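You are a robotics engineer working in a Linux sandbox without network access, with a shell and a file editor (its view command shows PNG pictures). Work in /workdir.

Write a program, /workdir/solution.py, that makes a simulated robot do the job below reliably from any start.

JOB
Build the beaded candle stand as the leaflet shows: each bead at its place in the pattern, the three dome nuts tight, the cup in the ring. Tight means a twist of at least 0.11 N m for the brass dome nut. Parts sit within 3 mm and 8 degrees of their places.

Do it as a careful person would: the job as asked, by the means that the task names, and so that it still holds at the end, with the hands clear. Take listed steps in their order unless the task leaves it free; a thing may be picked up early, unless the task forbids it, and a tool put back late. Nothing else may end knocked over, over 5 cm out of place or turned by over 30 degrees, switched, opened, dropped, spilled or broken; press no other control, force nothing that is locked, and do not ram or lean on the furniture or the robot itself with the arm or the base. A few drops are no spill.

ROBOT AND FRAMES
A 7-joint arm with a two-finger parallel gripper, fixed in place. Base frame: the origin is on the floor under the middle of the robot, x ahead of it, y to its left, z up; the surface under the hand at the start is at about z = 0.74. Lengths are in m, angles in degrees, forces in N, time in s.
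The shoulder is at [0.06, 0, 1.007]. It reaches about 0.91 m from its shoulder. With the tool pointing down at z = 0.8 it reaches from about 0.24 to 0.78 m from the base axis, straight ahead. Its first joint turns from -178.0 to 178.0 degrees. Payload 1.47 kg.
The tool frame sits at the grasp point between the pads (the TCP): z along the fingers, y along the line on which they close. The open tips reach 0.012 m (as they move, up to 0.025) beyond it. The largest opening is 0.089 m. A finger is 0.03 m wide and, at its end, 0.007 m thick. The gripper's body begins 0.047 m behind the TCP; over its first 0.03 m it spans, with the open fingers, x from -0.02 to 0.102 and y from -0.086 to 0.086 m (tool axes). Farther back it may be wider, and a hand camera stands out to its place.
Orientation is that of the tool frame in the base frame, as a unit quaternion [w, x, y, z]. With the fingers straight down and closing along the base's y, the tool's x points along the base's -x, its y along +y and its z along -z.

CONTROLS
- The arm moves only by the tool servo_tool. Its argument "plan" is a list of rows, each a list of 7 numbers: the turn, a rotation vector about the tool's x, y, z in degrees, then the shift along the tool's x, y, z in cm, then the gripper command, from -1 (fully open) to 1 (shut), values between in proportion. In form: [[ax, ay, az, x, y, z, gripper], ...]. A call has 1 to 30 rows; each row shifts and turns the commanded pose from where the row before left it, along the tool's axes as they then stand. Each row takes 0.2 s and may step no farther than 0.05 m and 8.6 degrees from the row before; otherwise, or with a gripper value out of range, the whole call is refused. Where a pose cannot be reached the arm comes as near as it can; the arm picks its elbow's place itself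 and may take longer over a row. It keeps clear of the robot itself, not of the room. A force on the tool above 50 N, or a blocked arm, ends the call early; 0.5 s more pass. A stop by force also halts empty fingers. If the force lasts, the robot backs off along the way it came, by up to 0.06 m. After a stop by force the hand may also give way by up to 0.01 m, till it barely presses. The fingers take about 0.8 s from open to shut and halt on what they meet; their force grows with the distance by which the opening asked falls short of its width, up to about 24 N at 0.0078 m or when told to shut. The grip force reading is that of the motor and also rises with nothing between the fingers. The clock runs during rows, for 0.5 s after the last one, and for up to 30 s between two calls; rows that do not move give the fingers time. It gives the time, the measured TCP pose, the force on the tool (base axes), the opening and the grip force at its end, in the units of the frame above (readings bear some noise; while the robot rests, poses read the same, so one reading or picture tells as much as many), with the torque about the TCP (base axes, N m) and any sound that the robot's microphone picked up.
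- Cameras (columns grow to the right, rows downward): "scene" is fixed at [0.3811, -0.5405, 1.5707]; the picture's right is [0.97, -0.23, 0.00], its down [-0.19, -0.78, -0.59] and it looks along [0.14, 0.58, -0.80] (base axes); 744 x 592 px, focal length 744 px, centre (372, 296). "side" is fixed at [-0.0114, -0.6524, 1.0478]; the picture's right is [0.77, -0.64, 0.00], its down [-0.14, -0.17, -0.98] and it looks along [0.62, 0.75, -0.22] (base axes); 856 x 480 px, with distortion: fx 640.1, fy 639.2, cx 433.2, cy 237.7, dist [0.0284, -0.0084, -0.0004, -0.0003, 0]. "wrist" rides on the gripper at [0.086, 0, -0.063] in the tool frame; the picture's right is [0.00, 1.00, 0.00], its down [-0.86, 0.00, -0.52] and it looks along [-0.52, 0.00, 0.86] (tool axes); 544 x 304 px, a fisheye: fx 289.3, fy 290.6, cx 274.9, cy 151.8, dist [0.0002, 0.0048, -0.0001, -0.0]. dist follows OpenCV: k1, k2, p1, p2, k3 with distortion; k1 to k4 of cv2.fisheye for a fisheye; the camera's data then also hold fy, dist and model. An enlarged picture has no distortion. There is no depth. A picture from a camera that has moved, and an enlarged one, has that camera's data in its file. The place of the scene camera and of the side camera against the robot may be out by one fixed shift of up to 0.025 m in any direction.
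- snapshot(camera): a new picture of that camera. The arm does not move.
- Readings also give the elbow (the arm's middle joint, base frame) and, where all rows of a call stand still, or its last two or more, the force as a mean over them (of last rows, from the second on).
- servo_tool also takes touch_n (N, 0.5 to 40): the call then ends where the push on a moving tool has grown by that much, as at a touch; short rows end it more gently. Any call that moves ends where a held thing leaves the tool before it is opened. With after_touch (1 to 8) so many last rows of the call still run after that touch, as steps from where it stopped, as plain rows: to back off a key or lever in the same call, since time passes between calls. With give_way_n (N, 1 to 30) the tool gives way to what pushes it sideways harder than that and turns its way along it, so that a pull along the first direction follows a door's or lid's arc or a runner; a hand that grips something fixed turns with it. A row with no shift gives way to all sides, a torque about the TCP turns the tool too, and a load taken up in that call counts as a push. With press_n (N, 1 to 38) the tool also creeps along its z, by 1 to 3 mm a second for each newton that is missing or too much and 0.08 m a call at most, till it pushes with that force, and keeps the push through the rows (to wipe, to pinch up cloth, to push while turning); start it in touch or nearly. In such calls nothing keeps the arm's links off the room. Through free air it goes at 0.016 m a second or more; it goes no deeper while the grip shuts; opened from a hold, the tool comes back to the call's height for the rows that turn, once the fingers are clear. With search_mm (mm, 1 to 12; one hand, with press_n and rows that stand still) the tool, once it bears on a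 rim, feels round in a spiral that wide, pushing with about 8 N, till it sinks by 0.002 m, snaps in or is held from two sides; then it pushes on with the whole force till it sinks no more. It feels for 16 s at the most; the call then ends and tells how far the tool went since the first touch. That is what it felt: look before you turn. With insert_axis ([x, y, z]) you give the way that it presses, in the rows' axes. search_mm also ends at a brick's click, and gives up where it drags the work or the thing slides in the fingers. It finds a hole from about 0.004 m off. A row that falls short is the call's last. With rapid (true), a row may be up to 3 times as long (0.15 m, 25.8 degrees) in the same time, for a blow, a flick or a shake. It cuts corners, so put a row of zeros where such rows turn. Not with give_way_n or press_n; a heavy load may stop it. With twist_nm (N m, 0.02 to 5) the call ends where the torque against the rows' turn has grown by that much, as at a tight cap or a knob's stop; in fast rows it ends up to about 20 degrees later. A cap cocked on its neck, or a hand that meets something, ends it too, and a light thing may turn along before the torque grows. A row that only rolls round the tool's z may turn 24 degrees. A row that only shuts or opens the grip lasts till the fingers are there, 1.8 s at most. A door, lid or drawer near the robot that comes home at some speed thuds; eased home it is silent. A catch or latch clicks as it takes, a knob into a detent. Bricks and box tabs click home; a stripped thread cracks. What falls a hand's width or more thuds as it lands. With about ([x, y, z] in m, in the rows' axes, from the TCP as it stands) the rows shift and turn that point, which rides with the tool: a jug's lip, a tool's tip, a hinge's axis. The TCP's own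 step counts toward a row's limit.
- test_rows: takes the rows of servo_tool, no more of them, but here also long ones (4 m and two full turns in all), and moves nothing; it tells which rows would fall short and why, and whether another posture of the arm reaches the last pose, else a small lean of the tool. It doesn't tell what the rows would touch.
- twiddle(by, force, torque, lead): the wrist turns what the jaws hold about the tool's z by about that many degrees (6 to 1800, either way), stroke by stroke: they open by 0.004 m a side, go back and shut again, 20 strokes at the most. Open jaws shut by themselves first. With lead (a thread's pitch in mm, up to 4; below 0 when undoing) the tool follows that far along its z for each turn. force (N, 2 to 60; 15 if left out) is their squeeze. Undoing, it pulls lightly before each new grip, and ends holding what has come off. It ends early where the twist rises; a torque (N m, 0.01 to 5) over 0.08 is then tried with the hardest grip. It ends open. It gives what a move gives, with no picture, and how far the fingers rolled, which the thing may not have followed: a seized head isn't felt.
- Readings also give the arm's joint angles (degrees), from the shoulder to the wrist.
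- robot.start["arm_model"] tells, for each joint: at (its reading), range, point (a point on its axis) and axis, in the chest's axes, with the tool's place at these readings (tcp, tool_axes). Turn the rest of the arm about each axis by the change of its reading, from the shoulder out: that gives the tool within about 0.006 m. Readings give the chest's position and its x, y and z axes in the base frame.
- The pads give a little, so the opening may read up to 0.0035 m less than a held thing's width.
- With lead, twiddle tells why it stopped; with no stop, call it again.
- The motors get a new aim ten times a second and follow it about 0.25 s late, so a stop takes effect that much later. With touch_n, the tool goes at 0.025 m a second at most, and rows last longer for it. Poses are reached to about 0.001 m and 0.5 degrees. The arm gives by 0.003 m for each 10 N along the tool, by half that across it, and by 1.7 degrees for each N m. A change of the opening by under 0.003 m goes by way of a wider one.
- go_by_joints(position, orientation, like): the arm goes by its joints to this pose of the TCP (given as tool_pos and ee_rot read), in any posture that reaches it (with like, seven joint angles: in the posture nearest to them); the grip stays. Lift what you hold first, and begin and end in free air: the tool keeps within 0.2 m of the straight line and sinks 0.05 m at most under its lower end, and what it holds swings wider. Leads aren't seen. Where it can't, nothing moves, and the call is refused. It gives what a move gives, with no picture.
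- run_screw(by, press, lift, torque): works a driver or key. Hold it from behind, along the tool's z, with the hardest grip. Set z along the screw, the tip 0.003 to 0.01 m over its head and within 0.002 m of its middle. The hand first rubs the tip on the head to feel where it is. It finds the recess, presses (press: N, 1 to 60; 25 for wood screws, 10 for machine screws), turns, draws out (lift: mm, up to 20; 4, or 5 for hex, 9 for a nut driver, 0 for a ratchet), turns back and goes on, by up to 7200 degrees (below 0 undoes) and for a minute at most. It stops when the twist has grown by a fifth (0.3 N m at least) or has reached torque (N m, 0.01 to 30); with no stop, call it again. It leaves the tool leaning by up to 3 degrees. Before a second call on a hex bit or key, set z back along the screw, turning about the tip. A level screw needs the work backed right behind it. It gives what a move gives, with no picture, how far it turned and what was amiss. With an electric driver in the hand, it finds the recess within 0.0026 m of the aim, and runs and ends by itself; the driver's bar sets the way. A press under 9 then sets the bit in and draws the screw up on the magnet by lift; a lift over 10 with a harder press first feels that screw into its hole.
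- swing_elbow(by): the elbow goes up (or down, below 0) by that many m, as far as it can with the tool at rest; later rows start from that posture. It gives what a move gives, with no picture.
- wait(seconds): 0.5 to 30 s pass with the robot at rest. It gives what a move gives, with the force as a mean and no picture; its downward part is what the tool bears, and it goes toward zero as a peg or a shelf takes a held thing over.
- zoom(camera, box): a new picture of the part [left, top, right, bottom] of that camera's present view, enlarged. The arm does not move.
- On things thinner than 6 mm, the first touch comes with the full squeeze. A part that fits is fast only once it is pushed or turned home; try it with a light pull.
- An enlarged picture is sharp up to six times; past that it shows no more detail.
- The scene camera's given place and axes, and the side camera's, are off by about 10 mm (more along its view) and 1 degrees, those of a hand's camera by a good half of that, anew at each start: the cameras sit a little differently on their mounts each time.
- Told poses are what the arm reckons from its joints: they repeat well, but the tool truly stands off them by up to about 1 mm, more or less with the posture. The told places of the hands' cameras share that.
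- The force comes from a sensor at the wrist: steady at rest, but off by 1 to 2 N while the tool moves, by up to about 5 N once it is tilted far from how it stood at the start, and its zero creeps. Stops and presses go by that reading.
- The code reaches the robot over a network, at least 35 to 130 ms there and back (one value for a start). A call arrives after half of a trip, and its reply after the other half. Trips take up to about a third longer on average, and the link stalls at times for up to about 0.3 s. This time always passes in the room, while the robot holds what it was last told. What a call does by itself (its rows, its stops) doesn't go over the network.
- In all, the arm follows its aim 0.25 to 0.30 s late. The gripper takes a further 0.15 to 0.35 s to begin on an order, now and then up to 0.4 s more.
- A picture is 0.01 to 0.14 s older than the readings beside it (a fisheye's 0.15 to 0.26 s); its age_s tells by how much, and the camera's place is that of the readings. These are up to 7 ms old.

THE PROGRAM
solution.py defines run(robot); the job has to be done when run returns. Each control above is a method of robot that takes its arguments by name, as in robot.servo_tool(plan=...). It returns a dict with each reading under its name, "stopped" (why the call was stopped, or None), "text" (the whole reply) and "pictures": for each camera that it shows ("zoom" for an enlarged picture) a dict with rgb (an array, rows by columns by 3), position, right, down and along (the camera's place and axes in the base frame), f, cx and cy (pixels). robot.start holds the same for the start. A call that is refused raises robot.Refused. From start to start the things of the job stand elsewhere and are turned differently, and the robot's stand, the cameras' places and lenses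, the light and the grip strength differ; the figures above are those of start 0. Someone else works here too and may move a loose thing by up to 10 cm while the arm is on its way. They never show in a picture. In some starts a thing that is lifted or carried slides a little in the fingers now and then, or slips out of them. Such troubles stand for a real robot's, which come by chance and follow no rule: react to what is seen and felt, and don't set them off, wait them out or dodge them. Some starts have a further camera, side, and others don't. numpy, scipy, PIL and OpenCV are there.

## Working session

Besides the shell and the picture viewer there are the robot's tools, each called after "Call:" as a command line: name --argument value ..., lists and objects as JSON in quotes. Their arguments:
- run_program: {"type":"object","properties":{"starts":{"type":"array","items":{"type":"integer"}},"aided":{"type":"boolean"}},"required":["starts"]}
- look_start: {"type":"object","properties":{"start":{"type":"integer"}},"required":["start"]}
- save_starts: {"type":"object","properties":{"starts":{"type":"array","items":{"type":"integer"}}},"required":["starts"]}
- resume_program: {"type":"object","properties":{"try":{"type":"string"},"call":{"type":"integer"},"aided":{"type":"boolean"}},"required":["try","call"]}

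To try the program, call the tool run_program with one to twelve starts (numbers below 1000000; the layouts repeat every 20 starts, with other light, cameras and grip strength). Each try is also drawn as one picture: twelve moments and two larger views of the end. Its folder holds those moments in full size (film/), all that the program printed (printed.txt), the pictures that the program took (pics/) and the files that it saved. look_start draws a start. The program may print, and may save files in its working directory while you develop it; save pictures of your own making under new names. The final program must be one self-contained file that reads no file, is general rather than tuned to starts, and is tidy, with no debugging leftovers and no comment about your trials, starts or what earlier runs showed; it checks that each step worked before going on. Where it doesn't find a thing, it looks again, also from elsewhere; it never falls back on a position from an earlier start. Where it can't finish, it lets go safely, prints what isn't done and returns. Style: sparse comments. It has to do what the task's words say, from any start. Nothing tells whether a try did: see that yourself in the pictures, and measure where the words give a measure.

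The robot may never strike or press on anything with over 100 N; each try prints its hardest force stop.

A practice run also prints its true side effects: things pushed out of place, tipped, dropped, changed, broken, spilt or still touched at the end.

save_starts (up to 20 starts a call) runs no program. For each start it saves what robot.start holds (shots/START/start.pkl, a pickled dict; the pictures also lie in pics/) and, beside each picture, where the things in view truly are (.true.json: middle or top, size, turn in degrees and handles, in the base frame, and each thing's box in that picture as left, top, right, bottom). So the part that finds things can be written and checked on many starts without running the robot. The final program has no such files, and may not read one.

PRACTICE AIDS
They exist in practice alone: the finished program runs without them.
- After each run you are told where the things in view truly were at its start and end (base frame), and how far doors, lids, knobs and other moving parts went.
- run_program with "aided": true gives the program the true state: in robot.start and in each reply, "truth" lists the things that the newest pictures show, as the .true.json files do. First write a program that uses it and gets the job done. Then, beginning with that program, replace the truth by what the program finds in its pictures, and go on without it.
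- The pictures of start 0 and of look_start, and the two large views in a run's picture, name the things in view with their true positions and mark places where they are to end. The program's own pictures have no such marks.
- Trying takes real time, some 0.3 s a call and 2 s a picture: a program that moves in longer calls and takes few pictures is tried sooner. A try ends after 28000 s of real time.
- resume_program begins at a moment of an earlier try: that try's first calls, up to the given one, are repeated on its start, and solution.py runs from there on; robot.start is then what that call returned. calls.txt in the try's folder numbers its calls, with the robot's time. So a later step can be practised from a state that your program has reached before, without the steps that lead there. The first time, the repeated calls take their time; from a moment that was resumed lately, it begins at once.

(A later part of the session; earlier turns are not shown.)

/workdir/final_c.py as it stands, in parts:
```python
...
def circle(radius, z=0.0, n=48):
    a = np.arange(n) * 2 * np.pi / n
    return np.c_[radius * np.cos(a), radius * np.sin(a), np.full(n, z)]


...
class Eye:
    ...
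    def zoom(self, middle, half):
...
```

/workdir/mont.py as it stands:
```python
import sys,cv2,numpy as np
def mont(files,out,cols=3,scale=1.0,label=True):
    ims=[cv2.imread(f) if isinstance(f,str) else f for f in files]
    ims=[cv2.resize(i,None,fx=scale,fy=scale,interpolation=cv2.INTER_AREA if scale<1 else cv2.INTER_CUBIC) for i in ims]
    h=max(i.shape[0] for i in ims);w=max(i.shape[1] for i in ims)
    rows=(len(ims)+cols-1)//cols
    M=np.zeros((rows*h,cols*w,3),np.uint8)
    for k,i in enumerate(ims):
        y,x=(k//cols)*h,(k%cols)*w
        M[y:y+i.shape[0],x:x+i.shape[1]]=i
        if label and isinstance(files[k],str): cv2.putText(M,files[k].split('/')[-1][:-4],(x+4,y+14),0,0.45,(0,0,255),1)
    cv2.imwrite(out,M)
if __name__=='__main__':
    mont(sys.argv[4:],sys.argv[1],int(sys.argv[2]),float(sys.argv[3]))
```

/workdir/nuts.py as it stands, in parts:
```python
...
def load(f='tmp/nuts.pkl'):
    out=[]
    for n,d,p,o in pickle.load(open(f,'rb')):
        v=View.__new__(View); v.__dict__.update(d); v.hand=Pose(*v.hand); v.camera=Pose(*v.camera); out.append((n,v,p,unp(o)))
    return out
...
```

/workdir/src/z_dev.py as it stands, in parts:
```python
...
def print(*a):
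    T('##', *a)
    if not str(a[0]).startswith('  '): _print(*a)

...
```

Call:
run_program --starts '[77,78,79,80,81,82,83,84,85,86,87,88]'

```text
start 77: the program ran to its end; ended at 1119 s after 465 calls; force stops 0; side effects: none; picture: runs/041_start77/film.png
truly, at the start (base frame, m): brown wooden bead middle [0.74, 0.128, 0.757], turned -90.0 degrees; brown wooden bead middle [0.427, 0.179, 0.749], turned 146.0 degrees; brown wooden bead middle [0.632, 0.185, 0.757], turned -90.0 degrees; red round bead middle [0.578, 0.128, 0.757], turned -90.0 degrees; yellow round bead middle [0.58, 0.333, 0.749], turned -114.0 degrees; blue round bead middle [0.578, 0.242, 0.757], turned -90.0 degrees; blue round bead middle [0.673, 0.34, 0.749], turned -176.0 degrees; red round bead middle [0.746, 0.201, 0.757], turned 4.0 degrees; yellow round bead middle [0.531, 0.141, 0.757], turned 47.0 degrees; yellow round bead middle [0.592, 0.176, 0.757], turned 42.0 degrees; blue round bead middle [0.801, 0.329, 0.749], turned -138.0 degrees; red round bead middle [0.675, 0.13, 0.757], turned -149.0 degrees; white faceted bead middle [0.626, 0.102, 0.757], turned -165.0 degrees; white faceted bead middle [0.686, 0.185, 0.757], turned -90.0 degrees; white faceted bead middle [0.645, 0.262, 0.757], turned 26.0 degrees; wooden top ring middle [0.692, -0.22, 0.762], turned -90.0 degrees
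truly, at the end (base frame, m): brown wooden bead middle [0.658, -0.021, 0.768], turned 104.0 degrees; brown wooden bead middle [0.58, -0.065, 0.768], turned -125.0 degrees; brown wooden bead middle [0.582, 0.025, 0.768], turned -32.0 degrees; red round bead middle [0.658, -0.022, 0.786], turned -163.0 degrees; yellow round bead middle [0.659, -0.022, 0.822], turned -115.0 degrees; blue round bead middle [0.579, -0.066, 0.786], turned 3.0 degrees; blue round bead middle [0.658, -0.022, 0.804], turned -176.0 degrees; red round bead middle [0.579, -0.065, 0.822], turned -169.0 degrees; yellow round bead middle [0.581, 0.024, 0.786], turned 105.0 degrees; yellow round bead middle [0.579, -0.065, 0.804], turned 34.0 degrees; blue round bead middle [0.581, 0.025, 0.822], turned -1.0 degrees; red round bead middle [0.581, 0.025, 0.804], turned -30.0 degrees; white faceted bead middle [0.579, -0.065, 0.84], turned 102.0 degrees; white faceted bead middle [0.658, -0.022, 0.84], turned -151.0 degrees; white faceted bead middle [0.581, 0.025, 0.84], turned 173.0 degrees; wooden top ring middle [0.607, -0.021, 0.853], turned -91.0 degrees
The stand is built.

start 78: the program ran to its end; ended at 1124 s after 471 calls; force stops 0; side effects: none; picture: runs/041_start78/film.png
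truly, at the start (base frame, m): brown wooden bead middle [0.74, 0.128, 0.757], turned -90.0 degrees; brown wooden bead middle [0.449, 0.18, 0.749], turned 1.0 degrees; brown wooden bead middle [0.632, 0.185, 0.757], turned -90.0 degrees; red round bead middle [0.569, 0.104, 0.757], turned -35.0 degrees; yellow round bead middle [0.453, 0.325, 0.749], turned 82.0 degrees; blue round bead middle [0.556, 0.234, 0.757], turned 165.0 degrees; blue round bead middle [0.763, 0.334, 0.749], turned -179.0 degrees; red round bead middle [0.74, 0.185, 0.757], turned -90.0 degrees; yellow round bead middle [0.507, 0.133, 0.757], turned 68.0 degrees; yellow round bead middle [0.578, 0.185, 0.757], turned -90.0 degrees; blue round bead middle [0.74, 0.242, 0.757], turned -90.0 degrees; red round bead middle [0.677, 0.1, 0.758], turned 45.0 degrees; white faceted bead middle [0.617, 0.112, 0.757], turned 83.0 degrees; white faceted bead middle [0.687, 0.203, 0.757], turned -152.0 degrees; white faceted bead middle [0.565, 0.35, 0.749], turned -49.0 degrees; wooden top ring middle [0.692, -0.22, 0.762], turned -90.0 degrees
truly, at the end (base frame, m): brown wooden bead middle [0.657, -0.021, 0.768], turned 107.0 degrees; brown wooden bead middle [0.58, -0.066, 0.768], turned 150.0 degrees; brown wooden bead middle [0.578, 0.023, 0.768], turned -41.0 degrees; red round bead middle [0.658, -0.021, 0.786], turned -123.0 degrees; yellow round bead middle [0.658, -0.02, 0.822], turned 82.0 degrees; blue round bead middle [0.58, -0.067, 0.786], turned 110.0 degrees; blue round bead middle [0.579, 0.024, 0.822], turned -118.0 degrees; red round bead middle [0.58, -0.066, 0.822], turned 39.0 degrees; yellow round bead middle [0.579, 0.023, 0.786], turned 72.0 degrees; yellow round bead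 middle [0.58, -0.067, 0.804], turned -150.0 degrees; blue round bead middle [0.657, -0.021, 0.804], turned 2.0 degrees; red round bead middle [0.579, 0.024, 0.804], turned 44.0 degrees; white faceted bead middle [0.58, -0.067, 0.84], turned -68.0 degrees; white faceted bead middle [0.579, 0.024, 0.84], turned -72.0 degrees; white faceted bead middle [0.657, -0.02, 0.84], turned -48.0 degrees; wooden top ring middle [0.605, -0.021, 0.853], turned -89.0 degrees
The stand is built.

start 79: the program ran to its end; ended at 1573 s after 755 calls; force stops 0; side effects: none; picture: runs/041_start79/film.png
truly, at the start (base frame, m): brown wooden bead middle [0.761, 0.133, 0.757], turned -124.0 degrees; brown wooden bead middle [0.332, 0.041, 0.749], turned -116.0 degrees; brown wooden bead middle [0.632, 0.185, 0.757], turned -90.0 degrees; red round bead middle [0.578, 0.141, 0.757], turned 82.0 degrees; yellow round bead middle [0.539, 0.298, 0.749], turned 129.0 degrees; blue round bead middle [0.578, 0.242, 0.757], turned -90.0 degrees; blue round bead middle [0.656, 0.268, 0.757], turned -7.0 degrees; red round bead middle [0.752, 0.211, 0.757], turned -171.0 degrees; yellow round bead middle [0.532, 0.111, 0.757], turned -123.0 degrees; yellow round bead middle [0.578, 0.185, 0.757], turned -90.0 degrees; blue round bead middle [0.727, 0.256, 0.757], turned -90.0 degrees; red round bead middle [0.686, 0.128, 0.757], turned -90.0 degrees; white faceted bead middle [0.632, 0.128, 0.757], turned -90.0 degrees; white faceted bead middle [0.686, 0.185, 0.757], turned -90.0 degrees; white faceted bead middle [0.606, 0.355, 0.749], turned -79.0 degrees; wooden top ring middle [0.692, -0.22, 0.762], turned -90.0 degrees
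truly, at the end (base frame, m): brown wooden bead middle [0.659, -0.019, 0.768], turned -125.0 degrees; brown wooden bead middle [0.582, -0.065, 0.768], turned -90.0 degrees; brown wooden bead middle [0.581, 0.025, 0.768], turned -76.0 degrees; red round bead middle [0.659, -0.019, 0.786], turned 78.0 degrees; yellow round bead middle [0.659, -0.019, 0.822], turned -141.0 degrees; blue round bead middle [0.582, -0.065, 0.786], turned -60.0 degrees; blue round bead middle [0.659, -0.019, 0.804], turned -7.0 degrees; red round bead middle [0.582, -0.065, 0.822], turned -41.0 degrees; yellow round bead middle [0.58, 0.025, 0.786], turned -56.0 degrees; yellow round bead middle [0.582, -0.065, 0.804], turned -150.0 degrees; blue round bead middle [0.58, 0.025, 0.822], turned -10.0 degrees; red round bead middle [0.58, 0.025, 0.804], turned 89.0 degrees; white faceted bead middle [0.581, -0.065, 0.84], turned -162.0 degrees; white faceted bead middle [0.581, 0.025, 0.84], turned -30.0 degrees; white faceted bead middle [0.659, -0.019, 0.84], turned -78.0 degrees; wooden top ring middle [0.607, -0.019, 0.853], turned -90.0 degrees
yellow bead on the front left rod: the arm did not get there (stopped in row 2: the held thing left the tool; the commanded pose is now the measured one)
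red bead on the front left rod: the part has shifted in the fingers
blue bead on the front left rod: the arm did not get there (stopped in row 8: the held thing left the tool; the commanded pose is now the measured one)
cup: the arm did not get there (stopped in row 4: the held thing left the tool; the commanded pose is now the measured one)
The stand is built.

start 80: the program ran to its end; ended at 1258 s after 521 calls; force stops 0; side effects: none; picture: runs/041_start80/film.png
truly, at the start (base frame, m): brown wooden bead middle [0.79, 0.128, 0.757], turned -90.0 degrees; brown wooden bead middle [0.49, 0.112, 0.749], turned -55.0 degrees; brown wooden bead middle [0.682, 0.17, 0.757], turned -179.0 degrees; red round bead middle [0.632, 0.102, 0.757], turned 127.0 degrees; yellow round bead middle [0.434, 0.11, 0.749], turned -55.0 degrees; blue round bead middle [0.648, 0.361, 0.749], turned -157.0 degrees; blue round bead middle [0.719, 0.309, 0.749], turned 128.0 degrees; red round bead middle [0.79, 0.185, 0.757], turned -90.0 degrees; yellow round bead middle [0.574, 0.154, 0.757], turned 91.0 degrees; yellow round bead middle [0.627, 0.212, 0.757], turned 79.0 degrees; blue round bead middle [0.777, 0.259, 0.757], turned -179.0 degrees; red round bead middle [0.739, 0.102, 0.757], turned 67.0 degrees; white faceted bead middle [0.682, 0.128, 0.757], turned -90.0 degrees; white faceted bead middle [0.736, 0.185, 0.757], turned -90.0 degrees; white faceted bead middle [0.672, 0.27, 0.757], turned -170.0 degrees; wooden top ring middle [0.742, -0.22, 0.762], turned -90.0 degrees
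truly, at the end (base frame, m): brown wooden bead middle [0.708, -0.018, 0.768], turned 99.0 degrees; brown wooden bead middle [0.631, -0.065, 0.768], turned 153.0 degrees; brown wooden bead middle [0.63, 0.024, 0.768], turned -103.0 degrees; red round bead middle [0.709, -0.019, 0.786], turned 34.0 degrees; yellow round bead middle [0.63, 0.024, 0.786], turned 11.0 degrees; blue round bead middle [0.629, 0.025, 0.822], turned -65.0 degrees; blue round bead middle [0.708, -0.018, 0.804], turned -147.0 degrees; red round bead middle [0.631, -0.066, 0.822], turned -149.0 degrees; yellow round bead middle [0.631, -0.065, 0.804], turned 32.0 degrees; yellow round bead middle [0.709, -0.019, 0.822], turned 78.0 degrees; blue round bead middle [0.631, -0.065, 0.786], turned -113.0 degrees; red round bead middle [0.629, 0.025, 0.804], turned 147.0 degrees; white faceted bead middle [0.631, -0.066, 0.84], turned 141.0 degrees; white faceted bead middle [0.709, -0.019, 0.84], turned -89.0 degrees; white faceted bead middle [0.629, 0.025, 0.84], turned -166.0 degrees; wooden top ring middle [0.657, -0.02, 0.853], turned -89.0 degrees
The stand is built.

start 81: the program ran to its end; ended at 1240 s after 508 calls; force stops 0; side effects: none; picture: runs/041_start81/film.png
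truly, at the start (base frame, m): brown wooden bead middle [0.74, 0.128, 0.757], turned -90.0 degrees; brown wooden bead middle [0.353, 0.068, 0.749], turned -43.0 degrees; brown wooden bead middle [0.632, 0.185, 0.757], turned -90.0 degrees; red round bead middle [0.578, 0.128, 0.757], turned -90.0 degrees; yellow round bead middle [0.449, 0.215, 0.749], turned 172.0 degrees; blue round bead middle [0.578, 0.242, 0.757], turned -90.0 degrees; blue round bead middle [0.685, 0.342, 0.749], turned 35.0 degrees; red round bead middle [0.74, 0.185, 0.757], turned -90.0 degrees; yellow round bead middle [0.409, 0.09, 0.749], turned 140.0 degrees; yellow round bead middle [0.552, 0.193, 0.757], turned 42.0 degrees; blue round bead middle [0.748, 0.234, 0.757], turned 26.0 degrees; red round bead middle [0.686, 0.128, 0.757], turned -90.0 degrees; white faceted bead middle [0.632, 0.128, 0.757], turned -90.0 degrees; white faceted bead middle [0.686, 0.185, 0.757], turned -90.0 degrees; white faceted bead middle [0.632, 0.242, 0.757], turned -90.0 degrees; wooden top ring middle [0.692, -0.22, 0.762], turned -90.0 degrees
truly, at the end (base frame, m): brown wooden bead middle [0.656, -0.023, 0.768], turned 102.0 degrees; brown wooden bead middle [0.576, -0.065, 0.768], turned 56.0 degrees; brown wooden bead middle [0.58, 0.025, 0.768], turned -33.0 degrees; red round bead middle [0.576, -0.065, 0.822], turned 83.0 degrees; yellow round bead middle [0.576, -0.065, 0.804], turned 168.0 degrees; blue round bead middle [0.576, -0.065, 0.786], turned -4.0 degrees; blue round bead middle [0.579, 0.025, 0.822], turned -27.0 degrees; red round bead middle [0.58, 0.026, 0.804], turned 45.0 degrees; yellow round bead middle [0.579, 0.026, 0.786], turned -156.0 degrees; yellow round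 bead middle [0.655, -0.023, 0.822], turned 108.0 degrees; blue round bead middle [0.655, -0.023, 0.804], turned -148.0 degrees; red round bead middle [0.655, -0.022, 0.786], turned 176.0 degrees; white faceted bead middle [0.576, -0.065, 0.84], turned -163.0 degrees; white faceted bead middle [0.656, -0.023, 0.84], turned -33.0 degrees; white faceted bead middle [0.58, 0.026, 0.84], turned -62.0 degrees; wooden top ring middle [0.604, -0.021, 0.853], turned -93.0 degrees
red bead on the front right rod: the part has shifted in the fingers
The stand is built.

start 82: the program ran to its end; ended at 1136 s after 450 calls; force stops 0; side effects: none; picture: runs/041_start82/film.png
truly, at the start (base frame, m): brown wooden bead middle [0.74, 0.178, 0.757], turned -90.0 degrees; brown wooden bead middle [0.514, 0.26, 0.757], turned 28.0 degrees; brown wooden bead middle [0.632, 0.235, 0.757], turned -90.0 degrees; red round bead middle [0.578, 0.178, 0.757], turned -90.0 degrees; yellow round bead middle [0.344, 0.248, 0.749], turned -55.0 degrees; blue round bead middle [0.578, 0.292, 0.757], turned -90.0 degrees; blue round bead middle [0.58, 0.375, 0.749], turned -22.0 degrees; red round bead middle [0.748, 0.242, 0.757], turned -81.0 degrees; yellow round bead middle [0.445, 0.237, 0.749], turned -112.0 degrees; yellow round bead middle [0.578, 0.235, 0.757], turned -90.0 degrees; blue round bead middle [0.626, 0.402, 0.749], turned -161.0 degrees; red round bead middle [0.686, 0.178, 0.757], turned -90.0 degrees; white faceted bead middle [0.632, 0.178, 0.757], turned -90.0 degrees; white faceted bead middle [0.686, 0.235, 0.757], turned -90.0 degrees; white faceted bead middle [0.634, 0.276, 0.757], turned -64.0 degrees; wooden top ring middle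 [0.692, -0.17, 0.762], turned -90.0 degrees
truly, at the end (base frame, m): brown wooden bead middle [0.659, 0.029, 0.768], turned 104.0 degrees; brown wooden bead middle [0.581, -0.017, 0.768], turned 51.0 degrees; brown wooden bead middle [0.581, 0.074, 0.768], turned -180.0 degrees; red round bead middle [0.658, 0.029, 0.786], turned -33.0 degrees; yellow round bead middle [0.58, 0.074, 0.786], turned -58.0 degrees; blue round bead middle [0.581, -0.016, 0.786], turned 2.0 degrees; blue round bead middle [0.659, 0.029, 0.804], turned -21.0 degrees; red round bead middle [0.581, -0.016, 0.822], turned 108.0 degrees; yellow round bead middle [0.581, -0.016, 0.804], turned -106.0 degrees; yellow round bead middle [0.659, 0.029, 0.822], turned -89.0 degrees; blue round bead middle [0.58, 0.074, 0.822], turned -160.0 degrees; red round bead middle [0.58, 0.074, 0.804], turned -33.0 degrees; white faceted bead middle [0.58, -0.016, 0.84], turned -148.0 degrees; white faceted bead middle [0.658, 0.029, 0.84], turned -89.0 degrees; white faceted bead middle [0.58, 0.074, 0.84], turned -63.0 degrees; wooden top ring middle [0.607, 0.029, 0.853], turned -90.0 degrees
The stand is built.

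start 83: the program ran to its end; ended at 1287 s after 569 calls; force stops 0; side effects: none; picture: runs/041_start83/film.png
truly, at the start (base frame, m): brown wooden bead middle [0.74, 0.128, 0.757], turned -90.0 degrees; brown wooden bead middle [0.387, 0.163, 0.749], turned -106.0 degrees; brown wooden bead middle [0.623, 0.195, 0.757], turned 149.0 degrees; red round bead middle [0.578, 0.128, 0.757], turned -90.0 degrees; yellow round bead middle [0.519, 0.299, 0.749], turned 94.0 degrees; blue round bead middle [0.578, 0.242, 0.757], turned -90.0 degrees; blue round bead middle [0.669, 0.231, 0.757], turned -40.0 degrees; red round bead middle [0.76, 0.181, 0.757], turned 164.0 degrees; yellow round bead middle [0.521, 0.158, 0.757], turned 98.0 degrees; yellow round bead middle [0.578, 0.185, 0.757], turned -90.0 degrees; blue round bead middle [0.735, 0.36, 0.749], turned 49.0 degrees; red round bead middle [0.697, 0.117, 0.757], turned -72.0 degrees; white faceted bead middle [0.632, 0.128, 0.757], turned -90.0 degrees; white faceted bead middle [0.686, 0.185, 0.757], turned -90.0 degrees; white faceted bead middle [0.484, 0.362, 0.749], turned 152.0 degrees; wooden top ring middle [0.692, -0.22, 0.762], turned -90.0 degrees
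truly, at the end (base frame, m): brown wooden bead middle [0.659, -0.019, 0.768], turned 107.0 degrees; brown wooden bead middle [0.582, -0.066, 0.768], turned -16.0 degrees; brown wooden bead middle [0.581, 0.024, 0.768], turned 143.0 degrees; red round bead middle [0.659, -0.02, 0.786], turned -161.0 degrees; yellow round bead middle [0.659, -0.02, 0.822], turned -175.0 degrees; blue round bead middle [0.582, -0.065, 0.786], turned 0.0 degrees; blue round bead middle [0.66, -0.019, 0.804], turned 53.0 degrees; red round bead middle [0.58, 0.025, 0.804], turned -13.0 degrees; yellow round bead middle [0.581, 0.025, 0.786], turned 103.0 degrees; yellow round bead middle [0.582, -0.066, 0.804], turned -89.0 degrees; blue round bead middle [0.581, 0.024, 0.822], turned 151.0 degrees; red round bead middle [0.582, -0.066, 0.822], turned -105.0 degrees; white faceted bead middle [0.583, -0.066, 0.84], turned -162.0 degrees; white faceted bead middle [0.581, 0.024, 0.84], turned -89.0 degrees; white faceted bead middle [0.659, -0.019, 0.84], turned 149.0 degrees; wooden top ring middle [0.608, -0.02, 0.853], turned -89.0 degrees
white bead on the back rod: the arm did not get there (stopped in row 1: the held thing left the tool; the commanded pose is now the measured one)
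dome nut on the front right rod: the arm did not get there (stopped in row 1: the held thing left the tool; the commanded pose is now the measured one)
The stand is built.

start 84: the program ran to its end; ended at 1148 s after 846 calls; force stops 0; side effects: none; picture: runs/041_start84/film.png
truly, at the start (base frame, m): brown wooden bead middle [0.753, 0.027, 0.757], turned 8.0 degrees; brown wooden bead middle [0.524, 0.085, 0.757], turned -90.0 degrees; brown wooden bead middle [0.632, 0.085, 0.757], turned -90.0 degrees; red round bead middle [0.578, 0.028, 0.757], turned -90.0 degrees; yellow round bead middle [0.383, 0.176, 0.749], turned 119.0 degrees; blue round bead middle [0.578, 0.142, 0.757], turned -90.0 degrees; blue round bead middle [0.686, 0.126, 0.757], turned -22.0 degrees; red round bead middle [0.757, 0.1, 0.757], turned 99.0 degrees; yellow round bead middle [0.434, 0.087, 0.749], turned 84.0 degrees; yellow round bead middle [0.578, 0.085, 0.757], turned -90.0 degrees; blue round bead middle [0.744, 0.171, 0.758], turned -11.0 degrees; red round bead middle [0.686, 0.028, 0.757], turned -90.0 degrees; white faceted bead middle [0.628, 0.005, 0.757], turned -70.0 degrees; white faceted bead middle [0.686, 0.085, 0.757], turned -90.0 degrees; white faceted bead middle [0.577, 0.198, 0.749], turned -131.0 degrees; wooden top ring middle [0.692, -0.32, 0.762], turned -90.0 degrees
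truly, at the end (base frame, m): brown wooden bead middle [0.659, -0.12, 0.768], turned -146.0 degrees; brown wooden bead middle [0.581, -0.164, 0.768], turned -129.0 degrees; brown wooden bead middle [0.581, -0.075, 0.768], turned -43.0 degrees; red round bead middle [0.659, -0.12, 0.786], turned -162.0 degrees; yellow round bead middle [0.581, -0.075, 0.786], turned -143.0 degrees; blue round bead middle [0.581, -0.075, 0.822], turned -144.0 degrees; blue round bead middle [0.581, -0.165, 0.786], turned 11.0 degrees; red round bead middle [0.581, -0.165, 0.822], turned 44.0 degrees; yellow round bead middle [0.581, -0.165, 0.804], turned 22.0 degrees; yellow round bead middle [0.66, -0.12, 0.822], turned -90.0 degrees; blue round bead middle [0.659, -0.119, 0.804], turned 180.0 degrees; red round bead middle [0.581, -0.075, 0.804], turned -31.0 degrees; white faceted bead middle [0.581, -0.165, 0.84], turned 139.0 degrees; white faceted bead middle [0.581, -0.075, 0.84], turned 12.0 degrees; white faceted bead middle [0.613, 0.378, 0.749], turned 104.0 degrees; wooden top ring middle [0.692, -0.32, 0.762], turned -90.0 degrees
blue bead on the front right rod: the arm did not get there (stopped in row 7: the held thing left the tool; the commanded pose is now the measured one)
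white bead on the front left rod: the arm did not get there (stopped in row 3: the held thing left the tool; the commanded pose is now the measured one)
white bead on the back rod: no white part is in sight that the hand can get at
white bead on the back rod: no white part is in sight that the hand can get at
white bead on the back rod: no white part is in sight that the hand can get at
white bead on the back rod: no white part is in sight that the hand can get at
white bead on the back rod: no white part is in sight that the hand can get at
Not done: white bead on the back rod; ring; dome nut on the front right rod; dome nut on the front left rod; dome nut on the back rod; cup

start 85: the program ran to its end; ended at 1342 s after 600 calls; force stops 0; side effects: none; picture: runs/041_start85/film.png
truly, at the start (base frame, m): brown wooden bead middle [0.745, 0.094, 0.757], turned -10.0 degrees; brown wooden bead middle [0.433, 0.191, 0.749], turned -162.0 degrees; brown wooden bead middle [0.632, 0.135, 0.757], turned -90.0 degrees; red round bead middle [0.578, 0.078, 0.757], turned -90.0 degrees; yellow round bead middle [0.508, 0.21, 0.757], turned -67.0 degrees; blue round bead middle [0.578, 0.192, 0.757], turned -90.0 degrees; blue round bead middle [0.706, 0.204, 0.757], turned -33.0 degrees; red round bead middle [0.757, 0.149, 0.757], turned 18.0 degrees; yellow round bead middle [0.401, 0.125, 0.749], turned -82.0 degrees; yellow round bead middle [0.578, 0.135, 0.757], turned -90.0 degrees; blue round bead middle [0.749, 0.317, 0.749], turned 122.0 degrees; red round bead middle [0.686, 0.078, 0.757], turned -90.0 degrees; white faceted bead middle [0.621, 0.05, 0.757], turned -68.0 degrees; white faceted bead middle [0.686, 0.135,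 0.757], turned -90.0 degrees; white faceted bead middle [0.651, 0.298, 0.749], turned -17.0 degrees; wooden top ring middle [0.692, -0.27, 0.762], turned -90.0 degrees
truly, at the end (base frame, m): brown wooden bead middle [0.582, -0.025, 0.768], turned -170.0 degrees; brown wooden bead middle [0.581, -0.115, 0.768], turned 132.0 degrees; brown wooden bead middle [0.659, -0.071, 0.768], turned -2.0 degrees; red round bead middle [0.659, -0.071, 0.786], turned -31.0 degrees; yellow round bead middle [0.58, -0.115, 0.804], turned -128.0 degrees; blue round bead middle [0.58, -0.115, 0.786], turned 106.0 degrees; blue round bead middle [0.659, -0.071, 0.804], turned 55.0 degrees; red round bead middle [0.58, -0.115, 0.822], turned 147.0 degrees; yellow round bead middle [0.581, -0.025, 0.786], turned -23.0 degrees; yellow round bead middle [0.66, -0.071, 0.822], turned -91.0 degrees; blue round bead middle [0.582, -0.025, 0.822], turned -147.0 degrees; red round bead middle [0.582, -0.024, 0.804], turned -32.0 degrees; white faceted bead middle [0.58, -0.115, 0.84], turned -129.0 degrees; white faceted bead middle [0.582, -0.025, 0.84], turned -33.0 degrees; white faceted bead middle [0.66, -0.071, 0.84], turned -18.0 degrees; wooden top ring middle [0.606, -0.071, 0.853], turned -91.0 degrees
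blue bead on the front right rod: the arm did not get there (stopped in row 2: the held thing left the tool; the commanded pose is now the measured one)
The stand is built.

start 86: the program ran to its end; ended at 1237 s after 509 calls; force stops 0; side effects: none; picture: runs/041_start86/film.png
truly, at the start (base frame, m): brown wooden bead middle [0.729, 0.244, 0.757], turned 42.0 degrees; brown wooden bead middle [0.475, 0.276, 0.749], turned 169.0 degrees; brown wooden bead middle [0.623, 0.322, 0.757], turned 37.0 degrees; red round bead middle [0.588, 0.215, 0.757], turned -31.0 degrees; yellow round bead middle [0.45, 0.369, 0.749], turned 69.0 degrees; blue round bead middle [0.578, 0.342, 0.757], turned -90.0 degrees; blue round bead middle [0.714, 0.431, 0.749], turned 43.0 degrees; red round bead middle [0.74, 0.285, 0.757], turned -90.0 degrees; yellow round bead middle [0.431, 0.068, 0.749], turned -110.0 degrees; yellow round bead middle [0.578, 0.285, 0.757], turned -90.0 degrees; blue round bead middle [0.761, 0.352, 0.757], turned -122.0 degrees; red round bead middle [0.674, 0.235, 0.757], turned 13.0 degrees; white faceted bead middle [0.632, 0.228, 0.757], turned -90.0 degrees; white faceted bead middle [0.686, 0.285, 0.757], turned -90.0 degrees; white faceted bead middle [0.625, 0.445, 0.749], turned 107.0 degrees; wooden top ring middle [0.692, -0.12, 0.762], turned -90.0 degrees
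truly, at the end (base frame, m): brown wooden bead middle [0.657, 0.081, 0.768], turned -1.0 degrees; brown wooden bead middle [0.58, 0.036, 0.768], turned 165.0 degrees; brown wooden bead middle [0.578, 0.126, 0.768], turned 16.0 degrees; red round bead middle [0.657, 0.081, 0.786], turned -128.0 degrees; yellow round bead middle [0.579, 0.036, 0.804], turned 71.0 degrees; blue round bead middle [0.579, 0.036, 0.786], turned -1.0 degrees; blue round bead middle [0.579, 0.126, 0.822], turned 164.0 degrees; red round bead middle [0.579, 0.036, 0.822], turned 91.0 degrees; yellow round bead middle [0.579, 0.126, 0.786], turned -107.0 degrees; yellow round bead middle [0.657, 0.081, 0.822], turned -90.0 degrees; blue round bead middle [0.657, 0.081, 0.804], turned -129.0 degrees; red round bead middle [0.579, 0.126, 0.804], turned -14.0 degrees; white faceted bead middle [0.579, 0.035, 0.84], turned -159.0 degrees; white faceted bead middle [0.579, 0.126, 0.84], turned -89.0 degrees; white faceted bead middle [0.657, 0.081, 0.84], turned -164.0 degrees; wooden top ring middle [0.605, 0.081, 0.853], turned -90.0 degrees
The stand is built.

start 87: the program ran to its end; ended at 1300 s after 568 calls; force stops 0; side effects: none; picture: runs/041_start87/film.png
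truly, at the start (base frame, m): brown wooden bead middle [0.738, 0.01, 0.757], turned -7.0 degrees; brown wooden bead middle [0.441, 0.147, 0.749], turned 29.0 degrees; brown wooden bead middle [0.632, 0.085, 0.757], turned -90.0 degrees; red round bead middle [0.578, 0.028, 0.757], turned -90.0 degrees; yellow round bead middle [0.493, 0.232, 0.749], turned -130.0 degrees; blue round bead middle [0.578, 0.142, 0.757], turned -90.0 degrees; blue round bead middle [0.68, 0.225, 0.749], turned -119.0 degrees; red round bead middle [0.74, 0.085, 0.757], turned -90.0 degrees; yellow round bead middle [0.535, 0.069, 0.757], turned 115.0 degrees; yellow round bead middle [0.578, 0.085, 0.757], turned -90.0 degrees; blue round bead middle [0.71, 0.147, 0.757], turned 10.0 degrees; red round bead middle [0.686, 0.028, 0.757], turned -90.0 degrees; white faceted bead middle [0.632, 0.028, 0.757], turned -90.0 degrees; white faceted bead middle [0.686, 0.085, 0.757], turned -90.0 degrees; white faceted bead middle [0.632, 0.142, 0.757], turned -90.0 degrees; wooden top ring middle [0.692, -0.32, 0.762], turned -90.0 degrees
truly, at the end (base frame, m): brown wooden bead middle [0.658, -0.12, 0.768], turned 76.0 degrees; brown wooden bead middle [0.581, -0.165, 0.768], turned -17.0 degrees; brown wooden bead middle [0.58, -0.075, 0.768], turned -41.0 degrees; red round bead middle [0.657, -0.12, 0.786], turned -160.0 degrees; yellow round bead middle [0.658, -0.12, 0.822], turned -130.0 degrees; blue round bead middle [0.58, -0.165, 0.786], turned -59.0 degrees; blue round bead middle [0.58, -0.075, 0.822], turned -30.0 degrees; red round bead middle [0.58, -0.165, 0.822], turned -59.0 degrees; yellow round bead middle [0.58, -0.075, 0.786], turned 119.0 degrees; yellow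 round bead middle [0.581, -0.165, 0.804], turned -150.0 degrees; blue round bead middle [0.658, -0.12, 0.804], turned 101.0 degrees; red round bead middle [0.58, -0.075, 0.804], turned -31.0 degrees; white faceted bead middle [0.58, -0.165, 0.84], turned 142.0 degrees; white faceted bead middle [0.658, -0.12, 0.84], turned -172.0 degrees; white faceted bead middle [0.58, -0.075, 0.84], turned -9.0 degrees; wooden top ring middle [0.606, -0.12, 0.853], turned -89.0 degrees
white bead on the back rod: the arm did not get there (stopped in row 2: the held thing left the tool; the commanded pose is now the measured one)
dome nut on the front right rod: the arm did not get there (stopped in row 3: the held thing left the tool; the commanded pose is now the measured one)
dome nut on the back rod: the part has shifted in the fingers
The stand is built.

start 88: the program ran to its end; ended at 1247 s after 510 calls; force stops 0; side effects: none; picture: runs/041_start88/film.png
truly, at the start (base frame, m): brown wooden bead middle [0.74, 0.178, 0.757], turned -90.0 degrees; brown wooden bead middle [0.405, 0.173, 0.749], turned 71.0 degrees; brown wooden bead middle [0.632, 0.235, 0.757], turned -90.0 degrees; red round bead middle [0.578, 0.178, 0.757], turned -90.0 degrees; yellow round bead middle [0.309, 0.141, 0.749], turned -133.0 degrees; blue round bead middle [0.486, 0.363, 0.749], turned -136.0 degrees; blue round bead middle [0.71, 0.379, 0.749], turned -27.0 degrees; red round bead middle [0.74, 0.235, 0.757], turned -90.0 degrees; yellow round bead middle [0.524, 0.178, 0.757], turned -90.0 degrees; yellow round bead middle [0.578, 0.235, 0.757], turned -90.0 degrees; blue round bead middle [0.715, 0.271, 0.757], turned -87.0 degrees; red round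 bead middle [0.691, 0.188, 0.757], turned -173.0 degrees; white faceted bead middle [0.64, 0.189, 0.757], turned 110.0 degrees; white faceted bead middle [0.686, 0.235, 0.757], turned -90.0 degrees; white faceted bead middle [0.632, 0.292, 0.757], turned -90.0 degrees; wooden top ring middle [0.692, -0.17, 0.762], turned -90.0 degrees
truly, at the end (base frame, m): brown wooden bead middle [0.659, 0.029, 0.768], turned 104.0 degrees; brown wooden bead middle [0.582, -0.016, 0.768], turned 106.0 degrees; brown wooden bead middle [0.582, 0.074, 0.768], turned -46.0 degrees; red round bead middle [0.659, 0.029, 0.786], turned -34.0 degrees; yellow round bead middle [0.581, 0.074, 0.786], turned -128.0 degrees; blue round bead middle [0.582, -0.016, 0.786], turned -108.0 degrees; blue round bead middle [0.581, 0.075, 0.822], turned 73.0 degrees; red round bead middle [0.581, -0.016, 0.822], turned 40.0 degrees; yellow round bead middle [0.581, -0.016, 0.804], turned -150.0 degrees; yellow round bead middle [0.659, 0.03, 0.822], turned -90.0 degrees; blue round bead middle [0.659, 0.029, 0.804], turned 5.0 degrees; red round bead middle [0.582, 0.074, 0.804], turned -124.0 degrees; white faceted bead middle [0.581, -0.016, 0.84], turned 51.0 degrees; white faceted bead middle [0.659, 0.03, 0.84], turned -89.0 degrees; white faceted bead middle [0.581, 0.075, 0.84], turned -1.0 degrees; wooden top ring middle [0.607, 0.029, 0.853], turned -90.0 degrees
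red bead on the back rod: the part has shifted in the fingers
The stand is built.
```

View /workdir/runs/041_start84/film.png

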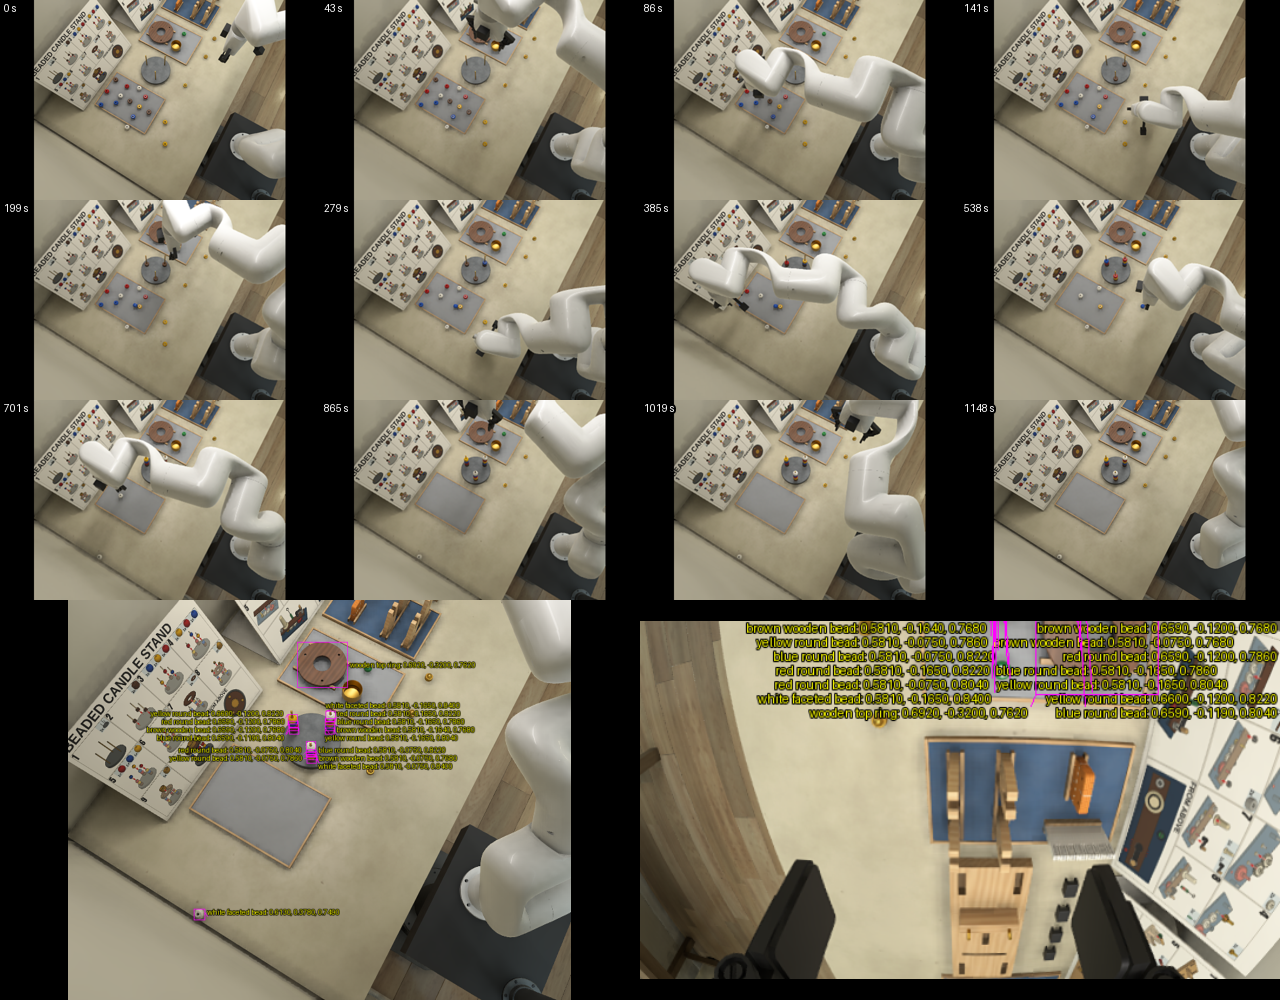

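```bash
cd /workdir; ls runs/041_start84/pics | tail -3; python3 - <<'E'
import glob,json,numpy as np,cv2
from mont import mont
P=np.array([.613,.378,.749]); out=[]
for f in sorted(glob.glob('runs/041_start84/pics/*zoom.json'),key=lambda f:int(f.split('/')[-1].split('_')[0])):
    j=json.load(open(f)); R=np.array([j['right'],j['down'],j['along']]); c=R@(P-j['position'])
    u,v=j['cx']+j['f']*c[0]/c[2],j['cy']+j['f']*c[1]/c[2]
    if c[2]>0 and 0<u<2*j['cx'] and 0<v<2*j['cy']: out.append((f,int(u),int(v),j['f']))
print([(f.split('/')[-1][:3],u,v,int(F)) for f,u,v,F in out])
ims=[]
for f,u,v,F in out[-6:]:
    im=cv2.imread(f[:-4]+'png'); cv2.circle(im,(u,v),int(F*.06),(0,0,255),1); ims.append(im)
mont(ims,'m84.png',3,.8)
E
```

```text
902_zoom.png
903_zoom.json
903_zoom.png
[('017', 508, 499, 378), ('027', 233, 442, 378), ('029', 224, 336, 378), ('031', 232, 442, 378), ('039', 223, 336, 378), ('042', 209, 1122, 1481), ('043', 854, 1029, 1302), ('044', 194, 1020, 1634), ('045', 634, 1039, 1506), ('046', 827, 878, 1541), ('048', 437, 1115, 1435), ('049', 175, 866, 1798), ('050', 641, 1116, 1391), ('051', 1005, 778, 1512), ('164', 267, 538, 378), ('185', 234, 441, 378), ('190', 226, 335, 378), ('194', 208, 1121, 1483), ('195', 858, 1035, 1306), ('196', 302, 1123, 1474), ('197', 637, 1037, 1514), ('198', 175, 867, 1798), ('199', 643, 1115, 1393), ('200', 1017, 789, 1543), ('369', 232, 442, 378), ('373', 224, 336, 378), ('374', 193, 1126, 1486), ('375', 173, 874, 1820), ('376', 646, 1116, 1388), ('377', 1014, 789, 1535), ('497', 268, 538, 378), ('515', 232, 441, 378), ('518', 223, 335, 378), ('519', 644, 1113, 1388), ('520', 1017, 785, 1529), ('553', 233, 442, 378), ('555', 224, 335, 378), ('556', 1007, 776, 1512), ('558', 176, 474, 378), ('559', 488, 1315, 1100), ('563', 158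, 392, 378), ('565', 132, 278, 378), ('566', 284, 296, 1893), ('596', 273, 460, 378), ('598', 274, 379, 378), ('599', 996, 1077, 1547), ('602', 274, 270, 378), ('603', 268, 288, 1992), ('618', 233, 443, 378), ('622', 222, 336, 378), ('623', 1013, 787, 1529), ('649', 175, 476, 378), ('652', 156, 394, 378), ('654', 134, 276, 378), ('655', 281, 298, 1905), ('657', 273, 460, 378), ('661', 273, 379, 378), ('662', 1001, 1070, 1537), ('665', 274, 270, 378), ('666', 265, 290, 1992), ('692', 232, 442, 378), ('695', 224, 337, 378), ('696', 1017, 790, 1535), ('724', 178, 474, 378), ('727', 158, 392, 378), ('729', 133, 277, 378), ('730', 284, 293, 1899), ('732', 275, 459, 378), ('735', 275, 379, 378), ('736', 1006, 1083, 1573), ('738', 275, 272, 378), ('739', 270, 289, 1992), ('765', 233, 442, 378), ('769', 223, 335, 378), ('770', 1015, 785, 1529), ('798', 177, 474, 378), ('800', 159, 392, 378), ('802', 132, 277, 378), ('803', 283, 294, 1923), ('805', 274, 457, 378), ('808', 274, 378, 378), ('809', 999, 1071, 1543), ('812', 274, 270, 378), ('813', 265, 289, 1992), ('842', 232, 442, 378), ('845', 224, 336, 378), ('846', 1016, 788, 1535), ('873', 179, 474, 378), ('876', 158, 391, 378), ('878', 131, 277, 378), ('879', 282, 295, 1893), ('881', 273, 458, 378), ('884', 273, 379, 378), ('885', 1000, 1068, 1539), ('887', 273, 271, 378), ('888', 260, 289, 1992)]
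```

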